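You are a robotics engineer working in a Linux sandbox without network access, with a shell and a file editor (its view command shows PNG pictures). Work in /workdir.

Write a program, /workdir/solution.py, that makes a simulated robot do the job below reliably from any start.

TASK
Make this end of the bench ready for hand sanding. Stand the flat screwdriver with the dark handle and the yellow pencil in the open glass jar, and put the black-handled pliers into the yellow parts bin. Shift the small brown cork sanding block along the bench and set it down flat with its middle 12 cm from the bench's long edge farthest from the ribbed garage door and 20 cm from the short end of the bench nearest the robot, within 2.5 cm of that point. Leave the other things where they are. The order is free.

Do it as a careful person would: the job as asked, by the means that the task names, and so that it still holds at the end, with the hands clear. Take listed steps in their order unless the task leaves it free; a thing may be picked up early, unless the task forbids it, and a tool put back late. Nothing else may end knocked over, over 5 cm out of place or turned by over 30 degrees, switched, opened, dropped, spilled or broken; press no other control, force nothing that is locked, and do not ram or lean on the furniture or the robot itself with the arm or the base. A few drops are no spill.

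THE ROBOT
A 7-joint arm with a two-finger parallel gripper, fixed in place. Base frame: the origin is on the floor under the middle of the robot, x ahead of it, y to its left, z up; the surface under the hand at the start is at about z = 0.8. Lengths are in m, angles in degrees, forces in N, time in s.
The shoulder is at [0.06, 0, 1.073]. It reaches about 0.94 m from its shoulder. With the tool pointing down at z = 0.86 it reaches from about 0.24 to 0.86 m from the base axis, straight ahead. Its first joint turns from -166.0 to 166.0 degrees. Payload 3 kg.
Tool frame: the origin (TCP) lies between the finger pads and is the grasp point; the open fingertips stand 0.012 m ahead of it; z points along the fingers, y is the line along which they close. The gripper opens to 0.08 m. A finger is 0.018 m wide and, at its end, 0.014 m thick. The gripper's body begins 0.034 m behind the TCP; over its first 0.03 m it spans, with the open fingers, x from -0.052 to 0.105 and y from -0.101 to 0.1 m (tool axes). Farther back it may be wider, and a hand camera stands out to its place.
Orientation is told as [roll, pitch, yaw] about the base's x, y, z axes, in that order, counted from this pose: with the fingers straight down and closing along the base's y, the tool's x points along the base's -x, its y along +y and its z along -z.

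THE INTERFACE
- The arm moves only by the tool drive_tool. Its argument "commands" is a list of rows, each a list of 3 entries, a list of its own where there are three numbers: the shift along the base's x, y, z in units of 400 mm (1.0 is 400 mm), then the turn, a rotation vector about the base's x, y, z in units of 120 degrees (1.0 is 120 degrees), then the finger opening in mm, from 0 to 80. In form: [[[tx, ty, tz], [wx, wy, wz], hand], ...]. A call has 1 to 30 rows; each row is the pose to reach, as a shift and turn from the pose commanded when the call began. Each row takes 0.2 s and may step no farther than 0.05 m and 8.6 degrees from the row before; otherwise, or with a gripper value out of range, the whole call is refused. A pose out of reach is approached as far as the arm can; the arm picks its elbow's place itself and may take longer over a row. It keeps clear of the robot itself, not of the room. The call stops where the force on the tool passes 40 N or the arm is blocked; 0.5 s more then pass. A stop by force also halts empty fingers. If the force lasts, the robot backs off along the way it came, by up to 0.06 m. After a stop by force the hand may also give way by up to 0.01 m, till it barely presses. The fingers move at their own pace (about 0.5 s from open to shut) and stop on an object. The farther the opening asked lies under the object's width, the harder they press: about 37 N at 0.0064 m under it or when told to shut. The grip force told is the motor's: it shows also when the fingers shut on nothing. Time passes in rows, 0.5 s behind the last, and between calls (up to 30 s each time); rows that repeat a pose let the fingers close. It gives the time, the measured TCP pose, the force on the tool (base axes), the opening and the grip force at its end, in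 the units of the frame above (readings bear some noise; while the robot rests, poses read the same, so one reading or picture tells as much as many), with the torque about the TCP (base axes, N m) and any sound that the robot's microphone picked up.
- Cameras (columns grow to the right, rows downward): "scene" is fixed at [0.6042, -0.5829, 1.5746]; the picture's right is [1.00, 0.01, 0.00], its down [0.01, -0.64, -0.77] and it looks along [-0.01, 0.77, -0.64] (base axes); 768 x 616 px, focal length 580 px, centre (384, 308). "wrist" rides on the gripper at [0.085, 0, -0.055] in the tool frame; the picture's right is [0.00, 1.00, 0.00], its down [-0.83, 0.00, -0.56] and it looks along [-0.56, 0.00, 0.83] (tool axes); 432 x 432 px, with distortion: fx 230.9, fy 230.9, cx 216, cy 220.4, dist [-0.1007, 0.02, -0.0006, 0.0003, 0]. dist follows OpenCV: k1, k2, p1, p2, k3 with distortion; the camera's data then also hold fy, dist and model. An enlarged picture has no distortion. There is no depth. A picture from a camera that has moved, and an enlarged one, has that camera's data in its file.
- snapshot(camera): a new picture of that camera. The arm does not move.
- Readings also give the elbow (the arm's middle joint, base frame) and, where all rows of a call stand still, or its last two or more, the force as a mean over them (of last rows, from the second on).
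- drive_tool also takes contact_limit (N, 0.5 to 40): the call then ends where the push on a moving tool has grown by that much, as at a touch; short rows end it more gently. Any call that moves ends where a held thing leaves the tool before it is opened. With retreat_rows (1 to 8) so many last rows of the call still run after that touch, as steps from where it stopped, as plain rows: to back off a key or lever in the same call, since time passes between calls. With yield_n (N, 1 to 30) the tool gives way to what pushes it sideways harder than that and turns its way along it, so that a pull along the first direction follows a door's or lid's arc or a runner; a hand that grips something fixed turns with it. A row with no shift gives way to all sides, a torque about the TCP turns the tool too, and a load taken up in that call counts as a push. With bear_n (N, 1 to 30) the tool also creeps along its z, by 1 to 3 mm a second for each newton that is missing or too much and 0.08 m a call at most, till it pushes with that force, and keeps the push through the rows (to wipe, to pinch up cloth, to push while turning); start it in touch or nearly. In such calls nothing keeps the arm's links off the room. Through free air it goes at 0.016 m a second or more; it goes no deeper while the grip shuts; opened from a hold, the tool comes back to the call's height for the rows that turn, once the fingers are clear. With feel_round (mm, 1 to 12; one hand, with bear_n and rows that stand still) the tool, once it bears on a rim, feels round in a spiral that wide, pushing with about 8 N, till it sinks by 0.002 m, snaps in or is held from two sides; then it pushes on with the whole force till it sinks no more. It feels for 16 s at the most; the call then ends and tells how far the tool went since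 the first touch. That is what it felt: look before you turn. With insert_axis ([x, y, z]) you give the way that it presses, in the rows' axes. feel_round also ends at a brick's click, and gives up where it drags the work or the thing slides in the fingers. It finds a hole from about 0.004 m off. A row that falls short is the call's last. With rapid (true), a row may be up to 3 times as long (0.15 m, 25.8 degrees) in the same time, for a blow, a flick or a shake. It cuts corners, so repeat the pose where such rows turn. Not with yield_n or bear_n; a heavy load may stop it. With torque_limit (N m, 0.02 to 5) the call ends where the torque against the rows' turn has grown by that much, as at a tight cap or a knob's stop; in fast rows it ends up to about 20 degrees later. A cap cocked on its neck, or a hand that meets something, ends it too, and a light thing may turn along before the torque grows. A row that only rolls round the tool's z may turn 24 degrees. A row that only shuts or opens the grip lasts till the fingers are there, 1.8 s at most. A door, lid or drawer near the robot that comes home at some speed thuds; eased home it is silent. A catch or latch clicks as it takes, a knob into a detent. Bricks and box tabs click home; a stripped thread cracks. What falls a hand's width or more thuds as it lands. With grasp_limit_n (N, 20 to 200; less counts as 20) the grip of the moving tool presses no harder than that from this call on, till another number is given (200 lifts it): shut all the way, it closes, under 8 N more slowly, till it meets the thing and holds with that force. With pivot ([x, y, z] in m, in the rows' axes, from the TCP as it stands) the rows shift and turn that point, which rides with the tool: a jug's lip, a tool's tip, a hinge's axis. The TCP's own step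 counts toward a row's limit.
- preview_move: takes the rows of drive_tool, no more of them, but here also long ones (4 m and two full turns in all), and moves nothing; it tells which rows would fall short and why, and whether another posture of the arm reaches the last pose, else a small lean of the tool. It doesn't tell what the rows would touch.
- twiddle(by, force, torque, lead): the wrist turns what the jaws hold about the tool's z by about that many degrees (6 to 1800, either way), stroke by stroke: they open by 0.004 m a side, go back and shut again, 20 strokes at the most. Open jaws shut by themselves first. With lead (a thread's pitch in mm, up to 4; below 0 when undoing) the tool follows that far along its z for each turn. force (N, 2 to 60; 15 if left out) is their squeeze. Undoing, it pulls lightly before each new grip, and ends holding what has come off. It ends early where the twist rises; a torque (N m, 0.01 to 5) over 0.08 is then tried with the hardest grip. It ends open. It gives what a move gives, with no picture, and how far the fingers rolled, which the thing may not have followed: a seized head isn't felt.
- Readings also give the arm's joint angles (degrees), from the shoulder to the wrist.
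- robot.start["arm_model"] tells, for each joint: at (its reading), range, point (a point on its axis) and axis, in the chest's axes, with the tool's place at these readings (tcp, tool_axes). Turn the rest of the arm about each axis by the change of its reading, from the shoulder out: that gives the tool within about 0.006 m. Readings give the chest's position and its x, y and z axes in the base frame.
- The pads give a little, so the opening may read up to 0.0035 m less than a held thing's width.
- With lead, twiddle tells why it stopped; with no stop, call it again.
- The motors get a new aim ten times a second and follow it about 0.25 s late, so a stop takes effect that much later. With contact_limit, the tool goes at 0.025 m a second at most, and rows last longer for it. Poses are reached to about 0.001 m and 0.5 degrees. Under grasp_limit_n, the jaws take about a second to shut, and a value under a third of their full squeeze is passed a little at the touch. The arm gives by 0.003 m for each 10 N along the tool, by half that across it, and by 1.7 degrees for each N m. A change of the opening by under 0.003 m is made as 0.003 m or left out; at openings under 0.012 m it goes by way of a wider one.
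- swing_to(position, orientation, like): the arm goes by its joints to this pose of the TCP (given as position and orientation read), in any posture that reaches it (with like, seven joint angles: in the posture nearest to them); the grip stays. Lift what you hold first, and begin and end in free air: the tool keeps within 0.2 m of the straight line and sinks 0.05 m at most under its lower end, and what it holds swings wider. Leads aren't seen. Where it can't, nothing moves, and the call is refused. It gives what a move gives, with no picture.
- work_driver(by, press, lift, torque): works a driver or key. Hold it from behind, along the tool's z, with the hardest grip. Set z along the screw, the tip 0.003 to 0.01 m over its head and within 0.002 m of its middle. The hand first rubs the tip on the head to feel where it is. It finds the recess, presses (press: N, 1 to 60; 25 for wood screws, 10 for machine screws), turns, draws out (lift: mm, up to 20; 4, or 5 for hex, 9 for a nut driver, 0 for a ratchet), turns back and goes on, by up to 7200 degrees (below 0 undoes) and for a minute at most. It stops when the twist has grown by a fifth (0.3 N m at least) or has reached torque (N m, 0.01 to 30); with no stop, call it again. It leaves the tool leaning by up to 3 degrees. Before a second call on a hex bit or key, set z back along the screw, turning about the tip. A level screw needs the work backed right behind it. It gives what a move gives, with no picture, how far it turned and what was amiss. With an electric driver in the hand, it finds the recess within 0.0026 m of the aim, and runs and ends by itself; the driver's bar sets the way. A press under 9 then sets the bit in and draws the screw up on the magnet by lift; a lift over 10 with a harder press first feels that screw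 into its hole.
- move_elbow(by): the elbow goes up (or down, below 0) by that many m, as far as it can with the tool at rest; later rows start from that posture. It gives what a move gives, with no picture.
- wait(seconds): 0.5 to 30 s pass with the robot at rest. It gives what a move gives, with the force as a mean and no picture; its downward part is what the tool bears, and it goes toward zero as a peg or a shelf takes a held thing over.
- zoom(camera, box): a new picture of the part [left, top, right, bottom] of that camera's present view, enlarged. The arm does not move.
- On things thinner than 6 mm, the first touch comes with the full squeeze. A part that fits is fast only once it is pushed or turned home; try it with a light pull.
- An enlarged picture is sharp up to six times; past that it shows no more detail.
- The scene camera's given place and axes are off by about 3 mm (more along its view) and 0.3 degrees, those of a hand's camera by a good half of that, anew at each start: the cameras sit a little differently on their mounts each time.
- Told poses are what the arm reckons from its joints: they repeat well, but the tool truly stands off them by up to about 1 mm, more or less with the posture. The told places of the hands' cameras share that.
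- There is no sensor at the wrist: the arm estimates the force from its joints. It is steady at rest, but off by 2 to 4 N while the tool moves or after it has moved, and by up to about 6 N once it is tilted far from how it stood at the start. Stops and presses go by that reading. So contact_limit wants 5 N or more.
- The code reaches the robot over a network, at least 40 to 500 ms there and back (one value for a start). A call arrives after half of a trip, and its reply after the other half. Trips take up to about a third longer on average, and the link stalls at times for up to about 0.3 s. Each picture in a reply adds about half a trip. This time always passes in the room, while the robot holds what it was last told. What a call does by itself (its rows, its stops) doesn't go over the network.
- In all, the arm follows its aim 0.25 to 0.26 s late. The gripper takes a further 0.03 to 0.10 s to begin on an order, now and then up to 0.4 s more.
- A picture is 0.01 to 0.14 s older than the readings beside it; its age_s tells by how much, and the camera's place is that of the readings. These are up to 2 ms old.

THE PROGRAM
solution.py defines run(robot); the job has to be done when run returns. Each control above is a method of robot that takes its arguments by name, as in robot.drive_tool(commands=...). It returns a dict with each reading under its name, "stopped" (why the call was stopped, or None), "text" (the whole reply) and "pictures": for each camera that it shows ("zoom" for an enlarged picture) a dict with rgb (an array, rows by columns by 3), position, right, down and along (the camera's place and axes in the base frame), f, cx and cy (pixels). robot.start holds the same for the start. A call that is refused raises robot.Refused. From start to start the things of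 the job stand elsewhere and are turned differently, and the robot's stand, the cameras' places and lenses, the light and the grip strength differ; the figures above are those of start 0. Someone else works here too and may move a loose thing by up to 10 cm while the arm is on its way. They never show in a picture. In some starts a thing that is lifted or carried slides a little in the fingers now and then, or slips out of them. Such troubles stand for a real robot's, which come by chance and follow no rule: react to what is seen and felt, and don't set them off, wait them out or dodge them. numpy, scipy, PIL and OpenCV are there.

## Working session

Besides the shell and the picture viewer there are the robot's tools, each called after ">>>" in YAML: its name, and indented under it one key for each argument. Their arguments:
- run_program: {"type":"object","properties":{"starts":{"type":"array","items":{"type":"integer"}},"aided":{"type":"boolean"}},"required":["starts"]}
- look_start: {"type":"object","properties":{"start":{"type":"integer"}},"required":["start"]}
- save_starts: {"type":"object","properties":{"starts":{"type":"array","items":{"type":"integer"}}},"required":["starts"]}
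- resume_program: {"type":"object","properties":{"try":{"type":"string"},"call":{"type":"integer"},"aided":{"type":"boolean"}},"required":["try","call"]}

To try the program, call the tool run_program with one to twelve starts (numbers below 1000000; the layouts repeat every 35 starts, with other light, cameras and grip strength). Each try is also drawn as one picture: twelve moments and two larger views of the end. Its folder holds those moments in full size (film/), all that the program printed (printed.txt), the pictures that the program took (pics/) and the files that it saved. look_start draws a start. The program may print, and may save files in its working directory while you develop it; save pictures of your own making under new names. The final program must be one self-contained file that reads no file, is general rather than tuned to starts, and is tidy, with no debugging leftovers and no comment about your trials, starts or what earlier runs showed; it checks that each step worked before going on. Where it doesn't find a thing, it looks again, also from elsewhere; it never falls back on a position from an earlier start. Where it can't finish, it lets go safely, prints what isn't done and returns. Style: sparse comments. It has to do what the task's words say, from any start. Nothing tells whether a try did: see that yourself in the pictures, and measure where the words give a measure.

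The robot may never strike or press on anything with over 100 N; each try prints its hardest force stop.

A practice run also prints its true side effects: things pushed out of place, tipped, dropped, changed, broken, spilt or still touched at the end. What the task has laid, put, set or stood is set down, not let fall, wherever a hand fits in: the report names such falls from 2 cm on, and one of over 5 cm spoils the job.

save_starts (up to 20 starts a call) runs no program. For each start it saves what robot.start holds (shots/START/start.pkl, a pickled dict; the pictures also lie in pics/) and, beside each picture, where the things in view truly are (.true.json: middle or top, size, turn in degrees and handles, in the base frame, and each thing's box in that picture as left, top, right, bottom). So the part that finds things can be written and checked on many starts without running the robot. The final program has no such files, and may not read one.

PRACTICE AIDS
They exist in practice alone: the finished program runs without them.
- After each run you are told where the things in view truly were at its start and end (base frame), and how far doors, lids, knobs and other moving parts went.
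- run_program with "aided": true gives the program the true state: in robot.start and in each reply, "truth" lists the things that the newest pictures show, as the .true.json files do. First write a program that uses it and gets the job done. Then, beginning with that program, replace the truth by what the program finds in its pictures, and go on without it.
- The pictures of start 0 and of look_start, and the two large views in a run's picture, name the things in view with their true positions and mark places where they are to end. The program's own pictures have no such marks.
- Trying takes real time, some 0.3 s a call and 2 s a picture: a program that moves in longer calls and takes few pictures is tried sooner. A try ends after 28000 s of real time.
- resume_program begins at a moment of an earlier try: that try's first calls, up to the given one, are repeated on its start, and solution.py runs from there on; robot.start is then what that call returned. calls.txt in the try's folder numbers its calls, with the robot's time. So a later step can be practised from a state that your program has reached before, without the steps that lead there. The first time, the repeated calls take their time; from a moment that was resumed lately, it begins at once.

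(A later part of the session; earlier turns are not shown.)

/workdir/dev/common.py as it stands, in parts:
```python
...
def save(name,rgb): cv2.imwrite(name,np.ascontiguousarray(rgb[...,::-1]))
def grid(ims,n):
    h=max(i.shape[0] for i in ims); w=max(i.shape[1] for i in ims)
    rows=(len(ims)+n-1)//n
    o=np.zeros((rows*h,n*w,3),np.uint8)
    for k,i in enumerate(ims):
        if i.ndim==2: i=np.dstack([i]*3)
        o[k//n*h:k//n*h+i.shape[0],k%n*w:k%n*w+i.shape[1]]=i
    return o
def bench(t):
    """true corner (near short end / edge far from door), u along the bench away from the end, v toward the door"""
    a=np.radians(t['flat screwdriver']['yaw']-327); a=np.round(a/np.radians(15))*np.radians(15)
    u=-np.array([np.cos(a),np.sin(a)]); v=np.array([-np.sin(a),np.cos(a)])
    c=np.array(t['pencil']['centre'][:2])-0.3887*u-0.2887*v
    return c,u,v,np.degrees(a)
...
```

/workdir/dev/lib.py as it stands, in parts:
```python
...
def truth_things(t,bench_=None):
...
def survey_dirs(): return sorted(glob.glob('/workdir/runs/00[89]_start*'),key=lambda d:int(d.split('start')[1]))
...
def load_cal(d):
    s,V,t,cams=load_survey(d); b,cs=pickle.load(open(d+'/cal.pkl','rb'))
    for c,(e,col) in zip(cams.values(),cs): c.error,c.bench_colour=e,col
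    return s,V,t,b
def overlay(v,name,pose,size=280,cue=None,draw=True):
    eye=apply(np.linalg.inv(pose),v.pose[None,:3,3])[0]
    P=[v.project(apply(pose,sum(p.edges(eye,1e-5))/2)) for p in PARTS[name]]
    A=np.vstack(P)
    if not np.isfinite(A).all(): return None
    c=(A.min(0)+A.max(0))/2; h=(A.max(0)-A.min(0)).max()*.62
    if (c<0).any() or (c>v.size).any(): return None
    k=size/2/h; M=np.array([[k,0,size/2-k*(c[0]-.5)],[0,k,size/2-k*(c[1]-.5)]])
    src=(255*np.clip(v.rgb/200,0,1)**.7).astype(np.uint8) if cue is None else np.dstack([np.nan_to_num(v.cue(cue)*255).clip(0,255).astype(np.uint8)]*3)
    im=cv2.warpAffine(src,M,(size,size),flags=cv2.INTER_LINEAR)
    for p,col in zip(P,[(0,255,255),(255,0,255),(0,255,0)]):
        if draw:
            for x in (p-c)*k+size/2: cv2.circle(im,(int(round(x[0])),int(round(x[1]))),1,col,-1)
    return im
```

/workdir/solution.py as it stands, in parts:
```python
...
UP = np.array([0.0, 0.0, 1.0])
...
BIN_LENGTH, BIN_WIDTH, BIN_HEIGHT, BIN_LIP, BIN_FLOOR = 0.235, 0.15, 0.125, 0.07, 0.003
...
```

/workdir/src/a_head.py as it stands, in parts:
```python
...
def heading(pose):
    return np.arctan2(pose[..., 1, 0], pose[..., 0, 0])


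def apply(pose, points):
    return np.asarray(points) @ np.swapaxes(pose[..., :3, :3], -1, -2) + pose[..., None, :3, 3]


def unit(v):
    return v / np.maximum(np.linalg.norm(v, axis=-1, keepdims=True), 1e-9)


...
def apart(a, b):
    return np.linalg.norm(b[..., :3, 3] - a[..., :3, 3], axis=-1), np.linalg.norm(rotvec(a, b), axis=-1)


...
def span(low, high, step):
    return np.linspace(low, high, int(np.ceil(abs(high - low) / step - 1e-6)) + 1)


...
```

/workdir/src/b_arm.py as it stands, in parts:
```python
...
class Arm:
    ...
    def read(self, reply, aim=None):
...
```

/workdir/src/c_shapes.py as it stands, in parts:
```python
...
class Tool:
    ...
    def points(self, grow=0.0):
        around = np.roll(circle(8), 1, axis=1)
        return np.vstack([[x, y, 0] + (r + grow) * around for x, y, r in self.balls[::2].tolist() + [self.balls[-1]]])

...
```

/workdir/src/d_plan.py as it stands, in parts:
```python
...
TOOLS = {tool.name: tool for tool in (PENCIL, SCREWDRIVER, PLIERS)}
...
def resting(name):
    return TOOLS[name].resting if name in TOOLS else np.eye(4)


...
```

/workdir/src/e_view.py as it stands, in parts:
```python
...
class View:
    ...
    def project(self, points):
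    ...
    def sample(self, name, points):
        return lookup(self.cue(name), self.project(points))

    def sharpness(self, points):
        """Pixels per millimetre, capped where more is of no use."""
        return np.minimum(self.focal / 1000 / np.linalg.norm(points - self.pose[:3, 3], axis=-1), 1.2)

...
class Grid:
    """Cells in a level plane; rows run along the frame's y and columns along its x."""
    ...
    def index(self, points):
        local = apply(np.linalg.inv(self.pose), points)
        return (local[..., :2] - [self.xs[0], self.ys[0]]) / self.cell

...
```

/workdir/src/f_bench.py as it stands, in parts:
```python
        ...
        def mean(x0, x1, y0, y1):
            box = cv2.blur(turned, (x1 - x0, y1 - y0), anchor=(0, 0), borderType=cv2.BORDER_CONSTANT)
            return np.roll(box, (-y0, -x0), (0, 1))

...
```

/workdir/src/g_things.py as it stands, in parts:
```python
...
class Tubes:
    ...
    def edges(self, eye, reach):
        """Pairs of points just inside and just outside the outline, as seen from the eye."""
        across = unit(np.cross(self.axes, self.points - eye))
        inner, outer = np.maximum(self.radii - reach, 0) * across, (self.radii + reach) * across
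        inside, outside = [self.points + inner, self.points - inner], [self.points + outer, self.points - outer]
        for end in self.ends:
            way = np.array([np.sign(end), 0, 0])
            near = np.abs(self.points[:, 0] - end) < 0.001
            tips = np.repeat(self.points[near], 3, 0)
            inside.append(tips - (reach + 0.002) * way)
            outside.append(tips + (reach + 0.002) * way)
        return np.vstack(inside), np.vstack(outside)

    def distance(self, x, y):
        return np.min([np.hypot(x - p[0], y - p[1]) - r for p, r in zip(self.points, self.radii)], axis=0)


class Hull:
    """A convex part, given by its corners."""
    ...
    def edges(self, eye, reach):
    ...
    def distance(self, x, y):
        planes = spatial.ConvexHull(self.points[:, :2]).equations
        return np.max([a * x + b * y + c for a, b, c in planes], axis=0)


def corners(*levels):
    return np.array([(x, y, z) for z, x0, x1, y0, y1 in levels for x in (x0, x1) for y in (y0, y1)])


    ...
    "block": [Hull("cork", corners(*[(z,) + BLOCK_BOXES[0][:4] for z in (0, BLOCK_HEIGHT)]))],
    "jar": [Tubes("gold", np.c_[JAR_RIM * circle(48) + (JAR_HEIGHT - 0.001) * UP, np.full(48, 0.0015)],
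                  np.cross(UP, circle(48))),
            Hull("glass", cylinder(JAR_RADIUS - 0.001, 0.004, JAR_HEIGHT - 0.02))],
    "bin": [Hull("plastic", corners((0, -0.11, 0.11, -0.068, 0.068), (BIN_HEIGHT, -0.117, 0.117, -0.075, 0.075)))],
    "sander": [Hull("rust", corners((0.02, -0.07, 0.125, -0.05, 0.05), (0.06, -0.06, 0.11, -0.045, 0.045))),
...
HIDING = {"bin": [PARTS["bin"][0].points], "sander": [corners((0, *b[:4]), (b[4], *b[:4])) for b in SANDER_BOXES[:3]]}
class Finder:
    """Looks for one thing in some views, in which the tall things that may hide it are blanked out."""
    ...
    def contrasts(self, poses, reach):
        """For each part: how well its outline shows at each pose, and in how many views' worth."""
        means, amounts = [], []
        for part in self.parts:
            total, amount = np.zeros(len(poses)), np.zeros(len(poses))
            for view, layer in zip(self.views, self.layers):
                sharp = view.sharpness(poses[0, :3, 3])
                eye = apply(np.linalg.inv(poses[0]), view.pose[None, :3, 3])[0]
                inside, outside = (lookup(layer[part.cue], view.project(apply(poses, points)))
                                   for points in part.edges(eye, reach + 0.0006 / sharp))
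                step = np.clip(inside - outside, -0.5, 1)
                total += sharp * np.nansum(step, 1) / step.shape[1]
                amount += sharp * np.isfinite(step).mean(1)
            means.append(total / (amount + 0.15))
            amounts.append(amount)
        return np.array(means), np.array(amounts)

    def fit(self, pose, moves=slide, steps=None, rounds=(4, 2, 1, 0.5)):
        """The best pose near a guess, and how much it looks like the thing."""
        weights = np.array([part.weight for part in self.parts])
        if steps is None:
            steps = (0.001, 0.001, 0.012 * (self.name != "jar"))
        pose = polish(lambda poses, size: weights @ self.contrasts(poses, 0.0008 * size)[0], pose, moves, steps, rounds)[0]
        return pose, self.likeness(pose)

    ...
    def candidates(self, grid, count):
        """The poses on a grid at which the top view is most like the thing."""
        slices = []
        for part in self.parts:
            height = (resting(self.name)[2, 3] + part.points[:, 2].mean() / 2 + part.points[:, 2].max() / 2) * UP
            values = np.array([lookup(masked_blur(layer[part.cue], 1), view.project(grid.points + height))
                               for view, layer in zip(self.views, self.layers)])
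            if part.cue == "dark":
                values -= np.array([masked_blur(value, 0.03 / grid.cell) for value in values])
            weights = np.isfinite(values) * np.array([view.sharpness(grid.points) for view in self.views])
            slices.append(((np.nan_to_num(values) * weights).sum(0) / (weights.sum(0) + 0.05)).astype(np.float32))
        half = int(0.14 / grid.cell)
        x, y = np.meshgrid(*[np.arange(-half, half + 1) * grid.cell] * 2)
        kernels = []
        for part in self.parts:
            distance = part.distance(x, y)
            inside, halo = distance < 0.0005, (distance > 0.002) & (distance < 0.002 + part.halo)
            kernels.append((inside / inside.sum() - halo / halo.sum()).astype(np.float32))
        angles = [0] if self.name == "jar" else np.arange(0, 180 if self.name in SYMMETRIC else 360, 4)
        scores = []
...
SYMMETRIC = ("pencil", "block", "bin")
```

```bash
cd /workdir && sed -i 's/JAR_RIM \* circle(48) + (JAR_HEIGHT - 0.001) \* UP/0.0435 * circle(48) + 0.1417 * UP/; s/0.004, JAR_HEIGHT - 0.02))/0.004, 0.13))/' src/g_things.py && cat > dev/t_d.py <<'EOF'
from lib import *
import time,sys
names=['bin','sander','jar','block','screwdriver','pliers','pencil']
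def err(n,p,T):
    e=np.linalg.inv(T)@p; a=np.degrees(heading(e))
    if n in SYMMETRIC: a=(a+90)%180-90
    if n=='jar': a=0
    return f'{e[0,3]*1000:.0f},{e[1,3]*1000:.0f},{a:.0f}'
for d in survey_dirs()[int(sys.argv[1])::int(sys.argv[2])]:
    s,V,t,b=load_cal(d); th=truth_things(t,bench(t)); got={}; o=f'{s:2d}'; t0=time.time()
    for n in names:
        F=Finder(n,V,got); g=Grid(b,(-.08,.85),(-.5,.5),.002 if n in TOOLS or n=='jar' else .004)
        R=sorted((F.fit(p) for p in F.candidates(g,4)),key=lambda r:-r[1]); got[n]=R[0][0]
        other=[r[1] for r in R if apart(r[0],th[n])[0]>.06]
        o+=f' |{n[:3]} {err(n,R[0][0],th[n])} {R[0][1]:.2f}/{max(other+[0]):.2f}'
    print(o,f'{time.time()-t0:.0f}s',flush=True)
EOF
cd dev; export OMP_NUM_THREADS=1 OPENBLAS_NUM_THREADS=1; (python t_d.py 0 2 > o0.txt & python t_d.py 1 2 > o1.txt; wait); sort -n o0.txt o1.txt
```

```text
 0 |bin 44,-4,-89 0.11/0.09 |san 7,6,-1 0.19/0.00 |jar 0,1,0 0.56/0.06 |blo -3,-2,-0 0.65/0.00 |scr -5,-2,-0 0.54/0.29 |pli 2,2,-1 0.63/0.00 |pen 0,-1,-0 0.81/0.35 13s
 1 |bin -2,4,64 0.22/0.13 |san 7,0,-179 0.13/0.00 |jar -1,0,0 0.36/0.05 |blo -4,-1,0 0.71/0.00 |scr -2,-2,-0 0.45/0.19 |pli 2,2,0 0.63/0.24 |pen -1,-1,-0 0.78/0.00 12s
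 2 |bin -43,-20,-89 0.15/0.01 |san 9,3,0 0.21/0.19 |jar 0,1,0 0.48/0.00 |blo 1,1,0 0.69/0.00 |scr -1,1,-0 0.64/0.25 |pli -1,2,1 0.57/0.00 |pen 0,1,-0 0.79/0.20 12s
 3 |bin 1,-1,1 0.73/0.00 |san -4,-5,6 0.17/0.12 |jar -0,1,0 0.44/0.05 |blo 1,0,-1 0.71/0.00 |scr -1,-2,0 0.48/0.27 |pli 2,2,1 0.57/0.21 |pen 1,0,0 0.80/0.49 12s
 4 |bin 2,1,1 0.64/0.01 |san 5,6,0 0.23/0.16 |jar -2,0,0 0.57/0.05 |blo -0,-1,0 0.78/0.00 |scr 1,-1,0 0.50/0.24 |pli -1,1,1 0.42/0.17 |pen 0,-1,-0 0.48/0.47 11s
 6 |bin 44,-39,90 0.35/0.27 |san 6,3,180 0.18/0.00 |jar 3,0,0 0.44/0.00 |blo -0,0,-0 0.84/0.00 |scr -1,2,-0 0.54/0.31 |pli 0,-0,-0 0.70/0.18 |pen -2,1,-0 0.81/0.11 12s
 9 |bin -2,0,0 0.78/0.52 |san -6,3,0 0.20/0.15 |jar 0,-0,0 0.50/0.07 |blo -2,3,-3 0.58/0.00 |scr 2,1,0 0.63/0.26 |pli -2,1,-1 0.60/0.00 |pen 1,0,0 0.85/0.47 12s
12 |bin -1,-2,-0 0.77/0.00 |san -7,-5,-0 0.26/0.12 |jar -1,-1,0 0.49/0.04 |blo 1,-0,0 0.54/0.00 |scr -0,-1,0 0.54/0.20 |pli -3,3,2 0.53/0.00 |pen 3,1,-0 0.69/0.53 13s
15 |bin 1,1,0 0.77/0.00 |san -4,5,-5 0.18/0.00 |jar -0,0,0 0.44/0.03 |blo -1,-1,0 0.52/0.00 |scr 2,-2,-0 0.52/0.28 |pli 1,3,2 0.54/0.15 |pen 1,1,-0 0.76/0.41 11s
17 |bin -57,28,53 0.19/0.19 |san 13,4,0 0.22/0.15 |jar 0,1,0 0.56/0.03 |blo 3,-3,0 0.63/0.00 |scr -1,2,0 0.47/0.30 |pli -0,-1,-0 0.62/0.23 |pen -2,1,-0 0.89/0.29 11s
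20 |bin 40,13,-90 0.08/0.03 |san -6,3,0 0.23/0.17 |jar 1,0,0 0.41/0.02 |blo -1,1,0 0.67/0.00 |scr -1,0,0 0.49/0.35 |pli -1,0,1 0.58/0.17 |pen -0,-0,0 0.81/0.22 13s
23 |bin 1,-0,-0 0.71/0.00 |san 15,5,0 0.21/0.15 |jar -0,-1,0 0.51/0.04 |blo 1,-2,-0 0.56/0.00 |scr 1,-2,0 0.58/0.19 |pli -3,2,0 0.61/0.00 |pen 3,-0,0 0.86/0.53 13s
27 |bin -1,3,0 0.67/0.26 |san -6,6,-0 0.23/0.00 |jar -1,-1,0 0.49/0.00 |blo -3,-1,-0 0.74/0.00 |scr 0,-0,0 0.48/0.20 |pli 0,2,-0 0.52/0.22 |pen -0,-2,-0 0.42/0.42 12s
29 |bin -0,0,-1 0.71/0.00 |san -9,5,0 0.15/0.13 |jar -1,-1,0 0.40/0.00 |blo 1,-1,-0 0.66/0.00 |scr 1,-2,-0 0.51/0.30 |pli 0,3,2 0.50/0.18 |pen 2,1,-0 0.89/0.55 12s
31 |bin -52,-2,-1 0.38/0.22 |san -7,3,0 0.31/0.16 |jar -1,-1,0 0.55/0.00 |blo -1,1,-0 0.58/0.00 |scr 2,-1,0 0.55/0.23 |pli -1,1,-1 0.59/0.00 |pen 1,0,-0 0.76/0.40 11s
33 |bin -1,1,0 0.58/0.00 |san -2,7,-7 0.18/0.13 |jar 1,-0,0 0.30/0.03 |blo -1,0,-0 0.64/0.00 |scr 0,-1,-0 0.53/0.29 |pli 2,0,-0 0.48/0.13 |pen 1,-0,-0 0.79/0.52 11s
```

```bash
cd /workdir/dev && cat > t_x.py <<'EOF'
from lib import *
ims=[]
for d in survey_dirs()[4:]:
    s,V,t,b=load_cal(d); th=truth_things(t,bench(t)); T=th['sander']; k=0
    for v in V[2:]:
        px=v.project(apply(T,np.vstack(HIDING['sander'])))
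        if np.isfinite(px).all() and (px>-10).all() and (px<v.size+10).all() and np.isfinite(v.sample('light',apply(T,np.vstack(HIDING['sander'])))).mean()>.8 and k<1:
            ims.append([overlay(v,'sander',T,300,c,c is None) for c in (None,'rust','grey')]); k+=1
save('a.png',grid(sum(ims[:8],[]),6))
EOF
python t_x.py
```

```text
(no output)
```

View /workdir/dev/a.png

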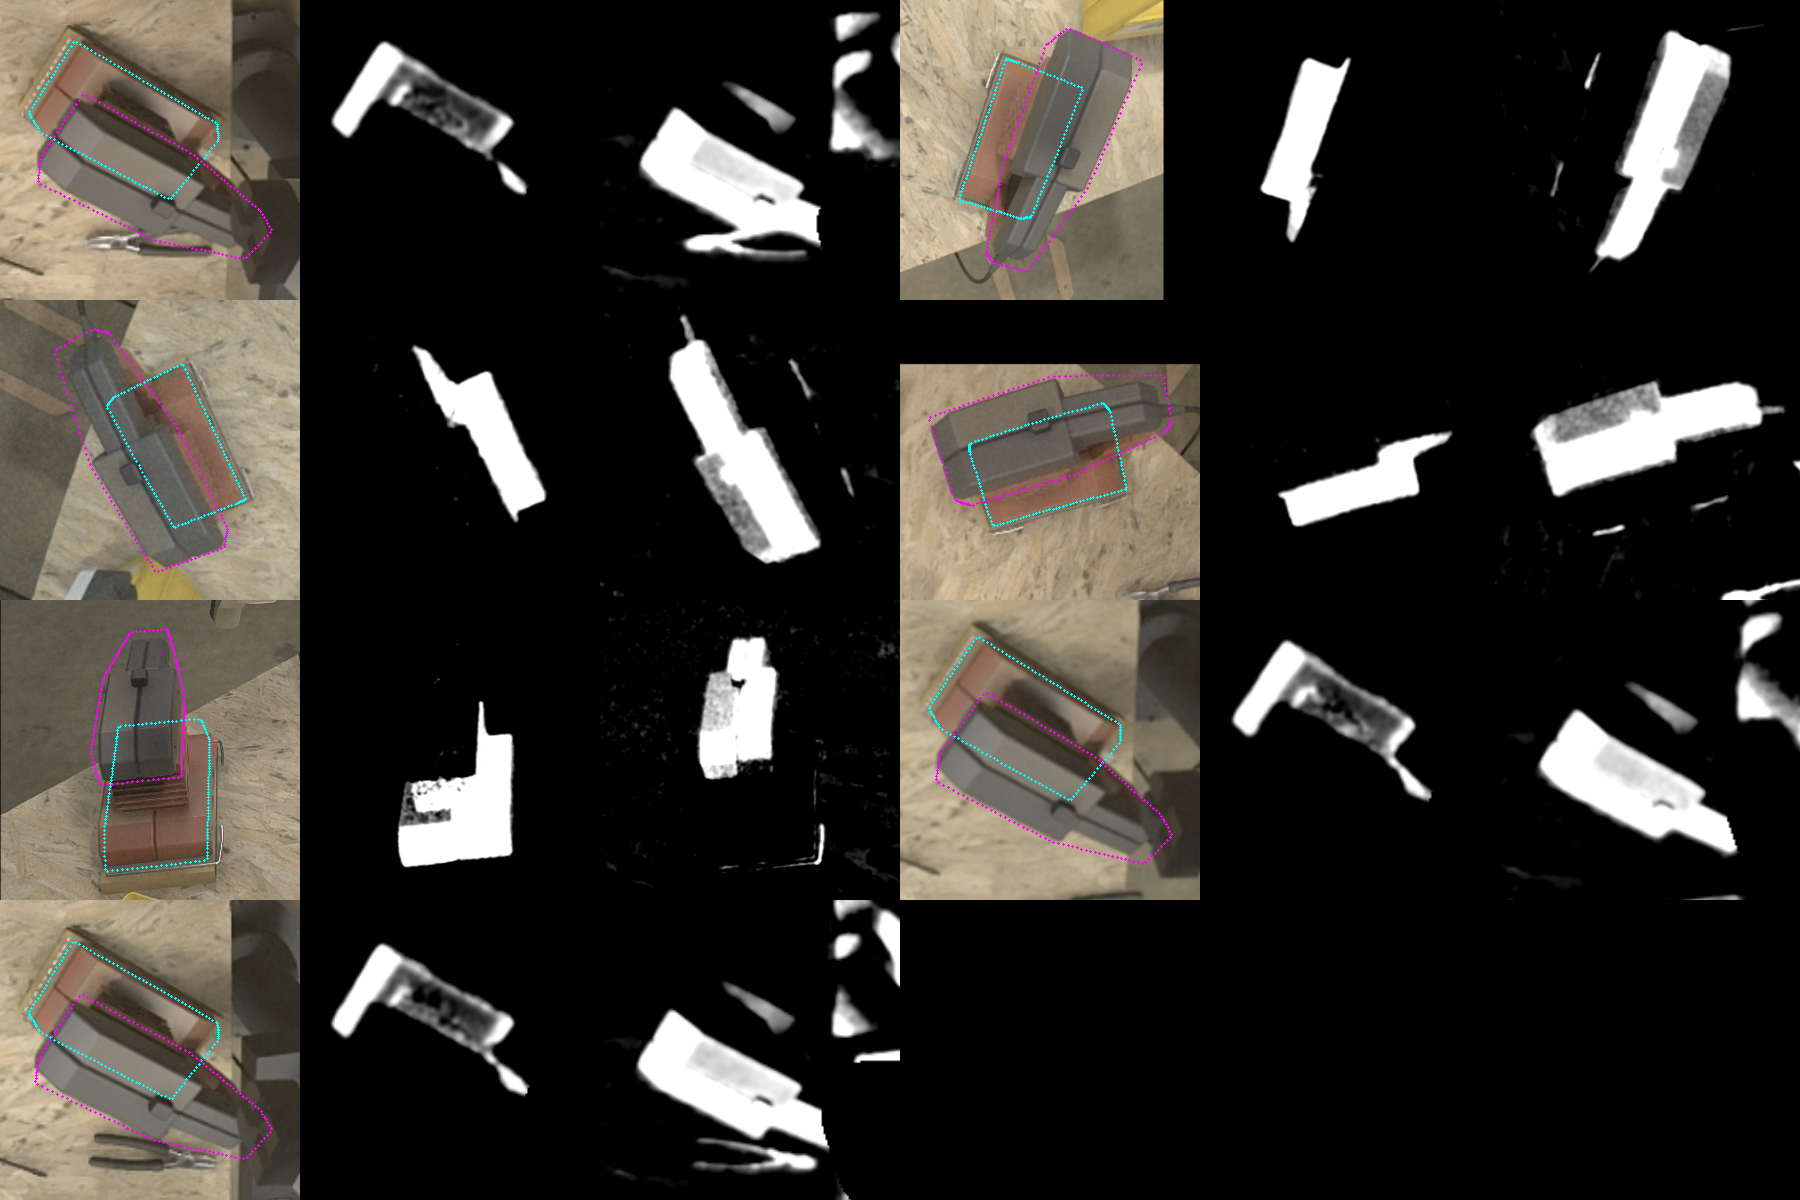

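```bash
cd /workdir && python - <<'EOF'
s=open('src/g_things.py').read()
a=s.index('        """Pairs of points just inside'); b=s.index("    def distance(self, x, y):\n        return np.min")
s=s[:a]+'''        """Points just inside and just outside the outline on either side, as seen from the eye."""
        across = unit(np.cross(self.axes, self.points - eye)) * np.array([1, -1])[:, None, None]
        inside = [self.points + np.maximum(self.radii - reach, 0) * across]
        outside = [self.points + (self.radii + reach) * across]
        for end in self.ends:
            way = (reach + 0.002) * np.array([np.sign(end), 0, 0])
            tips = np.tile(self.points[np.abs(self.points[:, 0] - end) < 0.0021], (2, 2, 1))
            inside.append(tips - way)
            outside.append(tips + way)
        return np.hstack(inside), np.hstack(outside)

'''+s[b:]
s=s.replace("        return np.vstack(inside), np.vstack(outside)\n\n    def distance(self, x, y):\n        planes","        return np.vstack(inside)[None], np.vstack(outside)[None]\n\n    def distance(self, x, y):\n        planes")
s=s.replace("view.project(apply(poses, points)))","view.project(apply(poses[:, None], points)))")
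s=s.replace('''                step = np.clip(inside - outside, -0.5, 1)
''','''                steps = np.clip(inside - outside, -0.5, 1)
                step = 0.7 * steps.min(1) + 0.3 * steps.max(1)
''')
open('src/g_things.py','w').write(s)
s=open('dev/lib.py').read()
s=s.replace("sum(p.edges(eye,1e-5))/2))","sum(p.edges(eye,1e-5)).reshape(-1,3)/2))")
open('dev/lib.py','w').write(s)
EOF
cat > dev/t_x.py <<'EOF'
from lib import *
D=[]
for d in survey_dirs()[2:12]:
    s,V,t,b=load_cal(d); th=truth_things(t,bench(t)); D.append((V,th))
def opt(name,cue,x,mk):
    Fs=[(Finder(name,V,th),th[name]) for V,th in D]
    def sc(x):
        o=[]
        for F,T in Fs:
            F.parts=[Hull(cue,mk(x))]; o.append(F.contrasts(T[None],.002)[0][0,0])
        return np.mean(o)
    x=np.array(x,float); best=sc(x)
    for st in (.006,.003,.0015):
        for it in range(4):
            ch=False
            for k in range(len(x)):
                for sg in (1,-1):
                    y=x.copy(); y[k]+=sg*st; v=sc(y)
                    if v>best: x,best,ch=y,v,True
            if not ch: break
    print(name,cue,x.round(4),round(best,2),flush=True)
box=lambda x: corners((x[0],x[1],x[2],-x[3],x[3]),(x[4],x[5],x[6],-x[7],x[7]))
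opt('sander','rust',[.02,-.07,.125,.05,.055,-.06,.11,.045],box)
opt('sander','grey',[.125,-.01,.11,.034,.16,-.01,.1,.03],box)
opt('sander','grey',[.125,-.105,0,.017,.155,-.095,0,.015],box)
opt('bin','plastic',[0,-.11,.11,.068,.125,-.117,.117,.075],box)
opt('block','cork',[0,-.055,.055,.031,.03,-.055,.055,.031],box)
EOF
cd dev; python t_x.py
```

```text
sander rust [ 0.02   -0.058   0.1175  0.0545  0.046  -0.0495  0.116   0.0555] 0.53
sander grey [ 0.1325 -0.0145  0.1145  0.0295  0.1645 -0.013   0.1105  0.0315] 0.44
sander grey [ 0.134  -0.105  -0.03    0.0155  0.161  -0.0785 -0.018   0.015 ] 0.45
bin plastic [-0.0015 -0.11    0.113   0.068   0.125  -0.117   0.114   0.075 ] 0.73
block cork [ 0.     -0.0535  0.055   0.0325  0.0255 -0.0535  0.055   0.031 ] 0.84
```

```bash
cd /workdir && python - <<'EOF'
s=open('src/g_things.py').read()
a=s.index('    "bin": [Hull('); b=s.index("}\n",a)
s=s[:a]+'''    "bin": [Hull("plastic", corners((0, -0.111, 0.111, -0.068, 0.068), (BIN_HEIGHT, -0.116, 0.116, -0.075, 0.075)))],
    "sander": [Hull("rust", corners((0.02, -0.058, 0.118, -0.055, 0.055), (0.046, -0.05, 0.116, -0.055, 0.055))),
               Hull("grey", corners((0.133, -0.014, 0.114, -0.03, 0.03), (0.164, -0.013, 0.11, -0.031, 0.031))),
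               Hull("grey", corners((0.134, -0.105, -0.03, -0.015, 0.015), (0.161, -0.079, -0.02, -0.015, 0.015)), 0.5)],
'''+s[b:]
s=s.replace('''            slices.append(((np.nan_to_num(values) * weights).sum(0) / (weights.sum(0) + 0.05)).astype(np.float32))
''','''            mean = (np.nan_to_num(values) * weights).sum(0) / (weights.sum(0) + 0.05)
            if self.name == "bin":
                mean = mean ** 4
            slices.append(mean.astype(np.float32))
''')
s=s.replace('''    def fit(self, pose, moves=slide, steps=None, rounds=(4, 2, 1, 0.5)):''','''    def fit(self, pose, moves=slide, steps=None, rounds=None):''')
s=s.replace('''            steps = (0.001, 0.001, 0.012 * (self.name != "jar"))
''','''            steps = (0.001, 0.001, 0.01 * (self.name != "jar"))
        if rounds is None:
            rounds = (20, 10, 5, 2, 1) if self.name in HIDING else (4, 2, 1, 0.5)
''')
s=s.replace("            height = (resting(self.name)[2, 3] + part.points[:, 2].mean() / 2 + part.points[:, 2].max() / 2) * UP\n","            height = (resting(self.name)[2, 3] + part.points[:, 2].mean()) * UP\n")
open('src/g_things.py','w').write(s)
EOF
cd dev; export OMP_NUM_THREADS=1 OPENBLAS_NUM_THREADS=1; (python t_d.py 0 2 > o0.txt & python t_d.py 1 2 > o1.txt; wait); sort -n o0.txt o1.txt
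```

```text
 0 |bin 1,1,0 0.68/0.00 |san -1,1,-0 0.40/0.00 |jar 0,1,0 0.58/0.00 |blo -3,-2,-0 0.67/0.00 |scr -5,-2,0 0.51/0.17 |pli 2,2,-1 0.62/0.00 |pen -0,-1,0 0.80/0.18 14s
 1 |bin 1,1,1 0.77/0.00 |san 2,3,0 0.51/0.19 |jar -0,0,0 0.32/0.02 |blo -4,-1,0 0.71/0.00 |scr -2,-2,0 0.37/0.13 |pli 1,1,0 0.61/0.22 |pen -1,-1,0 0.77/0.40 14s
 2 |bin -1,-0,0 0.78/0.00 |san -1,-1,0 0.42/0.00 |jar 0,1,0 0.48/0.00 |blo 1,1,-0 0.69/0.00 |scr -3,1,0 0.61/0.11 |pli -0,2,1 0.56/0.00 |pen 0,1,-0 0.79/0.39 13s
 3 |bin 1,-1,0 0.73/0.00 |san 1,-0,0 0.40/0.11 |jar -0,1,0 0.43/0.00 |blo 1,0,-1 0.71/0.00 |scr -2,-1,-0 0.41/0.22 |pli 1,2,1 0.55/0.15 |pen 1,0,0 0.79/0.20 13s
 4 |bin 2,1,-0 0.67/0.00 |san 1,2,0 0.51/0.00 |jar -2,0,0 0.56/0.07 |blo -0,-1,0 0.78/0.00 |scr 1,-1,0 0.42/0.21 |pli -2,1,1 0.43/0.13 |pen 0,-1,0 0.47/0.31 13s
 6 |bin 1,2,-1 0.75/0.49 |san 1,-1,-0 0.40/0.00 |jar 2,-0,0 0.42/0.00 |blo -0,0,-0 0.84/0.00 |scr -1,2,-0 0.46/0.23 |pli 0,-0,-0 0.69/0.17 |pen -2,1,-0 0.78/0.12 12s
 9 |bin -1,-0,0 0.79/0.00 |san 0,-1,-0 0.41/0.14 |jar 0,-1,0 0.50/0.07 |blo -1,3,-4 0.58/0.00 |scr 2,0,0 0.58/0.13 |pli -2,1,-1 0.58/0.00 |pen 1,0,-0 0.84/0.48 13s
12 |bin -1,-1,-0 0.77/0.00 |san -0,0,0 0.51/0.18 |jar -1,-1,0 0.49/0.00 |blo 1,-0,-0 0.54/0.00 |scr -1,-1,0 0.45/0.22 |pli -3,2,1 0.52/0.00 |pen 3,1,0 0.63/0.09 13s
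15 |bin 0,1,0 0.78/0.00 |san -1,1,-0 0.45/0.00 |jar -0,1,0 0.45/0.00 |blo -1,-1,-0 0.52/0.00 |scr 2,-1,-1 0.42/0.16 |pli 1,3,2 0.49/0.11 |pen 1,0,0 0.74/0.35 13s
17 |bin 0,1,-0 0.75/0.45 |san -1,-1,0 0.41/0.17 |jar 0,1,0 0.55/0.02 |blo -0,1,0 0.55/0.00 |scr -1,2,0 0.42/0.20 |pli -2,-1,-1 0.60/0.21 |pen -2,1,0 0.88/0.34 13s
20 |bin -2,-0,0 0.67/0.00 |san 0,-1,-0 0.51/0.18 |jar 1,0,0 0.41/0.03 |blo -1,1,0 0.67/0.00 |scr -1,0,0 0.45/0.21 |pli -1,0,1 0.56/0.14 |pen -0,-0,0 0.80/0.01 13s
23 |bin 0,-0,-0 0.73/0.42 |san 0,0,-0 0.48/0.19 |jar -0,-1,0 0.51/0.04 |blo 1,-2,-0 0.56/0.00 |scr 1,-2,0 0.50/0.11 |pli -3,2,0 0.59/0.00 |pen 3,-0,-0 0.86/0.19 13s
27 |bin 0,2,0 0.71/0.26 |san 1,1,-0 0.46/0.21 |jar -1,-1,0 0.49/0.02 |blo -3,-1,-0 0.74/0.00 |scr -0,-0,0 0.42/0.17 |pli 0,2,-1 0.51/0.20 |pen -0,-2,-0 0.41/0.30 13s
29 |bin -1,1,-0 0.72/0.00 |san -1,1,-0 0.40/0.00 |jar -1,-1,0 0.38/0.00 |blo 1,-2,-0 0.66/0.00 |scr -0,-2,-0 0.46/0.25 |pli 0,3,2 0.48/0.13 |pen 2,1,-0 0.88/0.31 13s
31 |bin -1,0,-1 0.63/0.00 |san -0,-1,-0 0.50/0.18 |jar -1,-1,0 0.53/0.02 |blo -1,1,-0 0.59/0.00 |scr 2,-1,0 0.50/0.14 |pli -2,1,-0 0.58/0.00 |pen 1,1,-0 0.75/0.48 13s
33 |bin -1,2,0 0.56/0.00 |san 0,-1,-0 0.48/0.00 |jar 2,-1,0 0.30/0.02 |blo -1,1,-1 0.65/0.00 |scr 0,-0,-1 0.46/0.24 |pli 3,0,-0 0.47/0.07 |pen 1,-0,0 0.78/0.27 12s
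```

```bash
cd /workdir/dev && cat > t_x.py <<'EOF'
from lib import *
ims=[]
for d in survey_dirs():
    s,V,t,b=load_cal(d); th=truth_things(t,bench(t)); T=th['pencil']
    o=[]
    for sg in (-1,1):
        tot=0;W=0
        for v in V:
            w=v.sharpness(T[:3,3])**2
            e=v.sample('rust',apply(T,[(sg*x,0,.001) for x in span(.067,.073,.001)])).mean(); f=v.sample('steel',apply(T,[(sg*x,0,.001) for x in span(.059,.066,.001)])).mean()
            if np.isfinite(e+f): tot+=w*np.array([e,f]); W+=w
        o.append((tot/W).round(2))
    print(s,o)
    if s in (4,27):
        r=[[overlay(v,'pencil',T,200,c,False) for c in (None,'pencil')] for v in V]; ims+=sum([x for x in r if x[0] is not None],[])
save('a.png',grid(ims,8))
EOF
python t_x.py
```

```text
0 [array([0.76, 0.11]), array([0., 0.])]
1 [array([0.76, 0.08]), array([0.  , 0.01])]
2 [array([0.89, 0.91]), array([0.  , 0.01])]
3 [array([0.91, 0.84]), array([0.  , 0.02])]
4 [array([0.85, 0.5 ]), array([0.  , 0.01])]
6 [array([0.55, 0.58]), array([0.  , 0.02])]
9 [array([0.59, 0.97]), array([0.  , 0.01])]
12 [array([0.93, 0.87]), array([0.  , 0.01])]
15 [array([0.88, 0.82]), array([0.  , 0.01])]
17 [array([0.71, 0.68]), array([0.  , 0.02])]
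20 [array([0.8 , 0.93]), array([0.  , 0.01])]
23 [array([0.13, 0.67]), array([0.  , 0.01])]
27 [array([0.75, 0.45]), array([0.  , 0.01])]
29 [array([0.9 , 0.76]), array([0.  , 0.01])]
31 [array([0.86, 0.86]), array([0.  , 0.02])]
33 [array([0.87, 0.95]), array([0.  , 0.01])]
```

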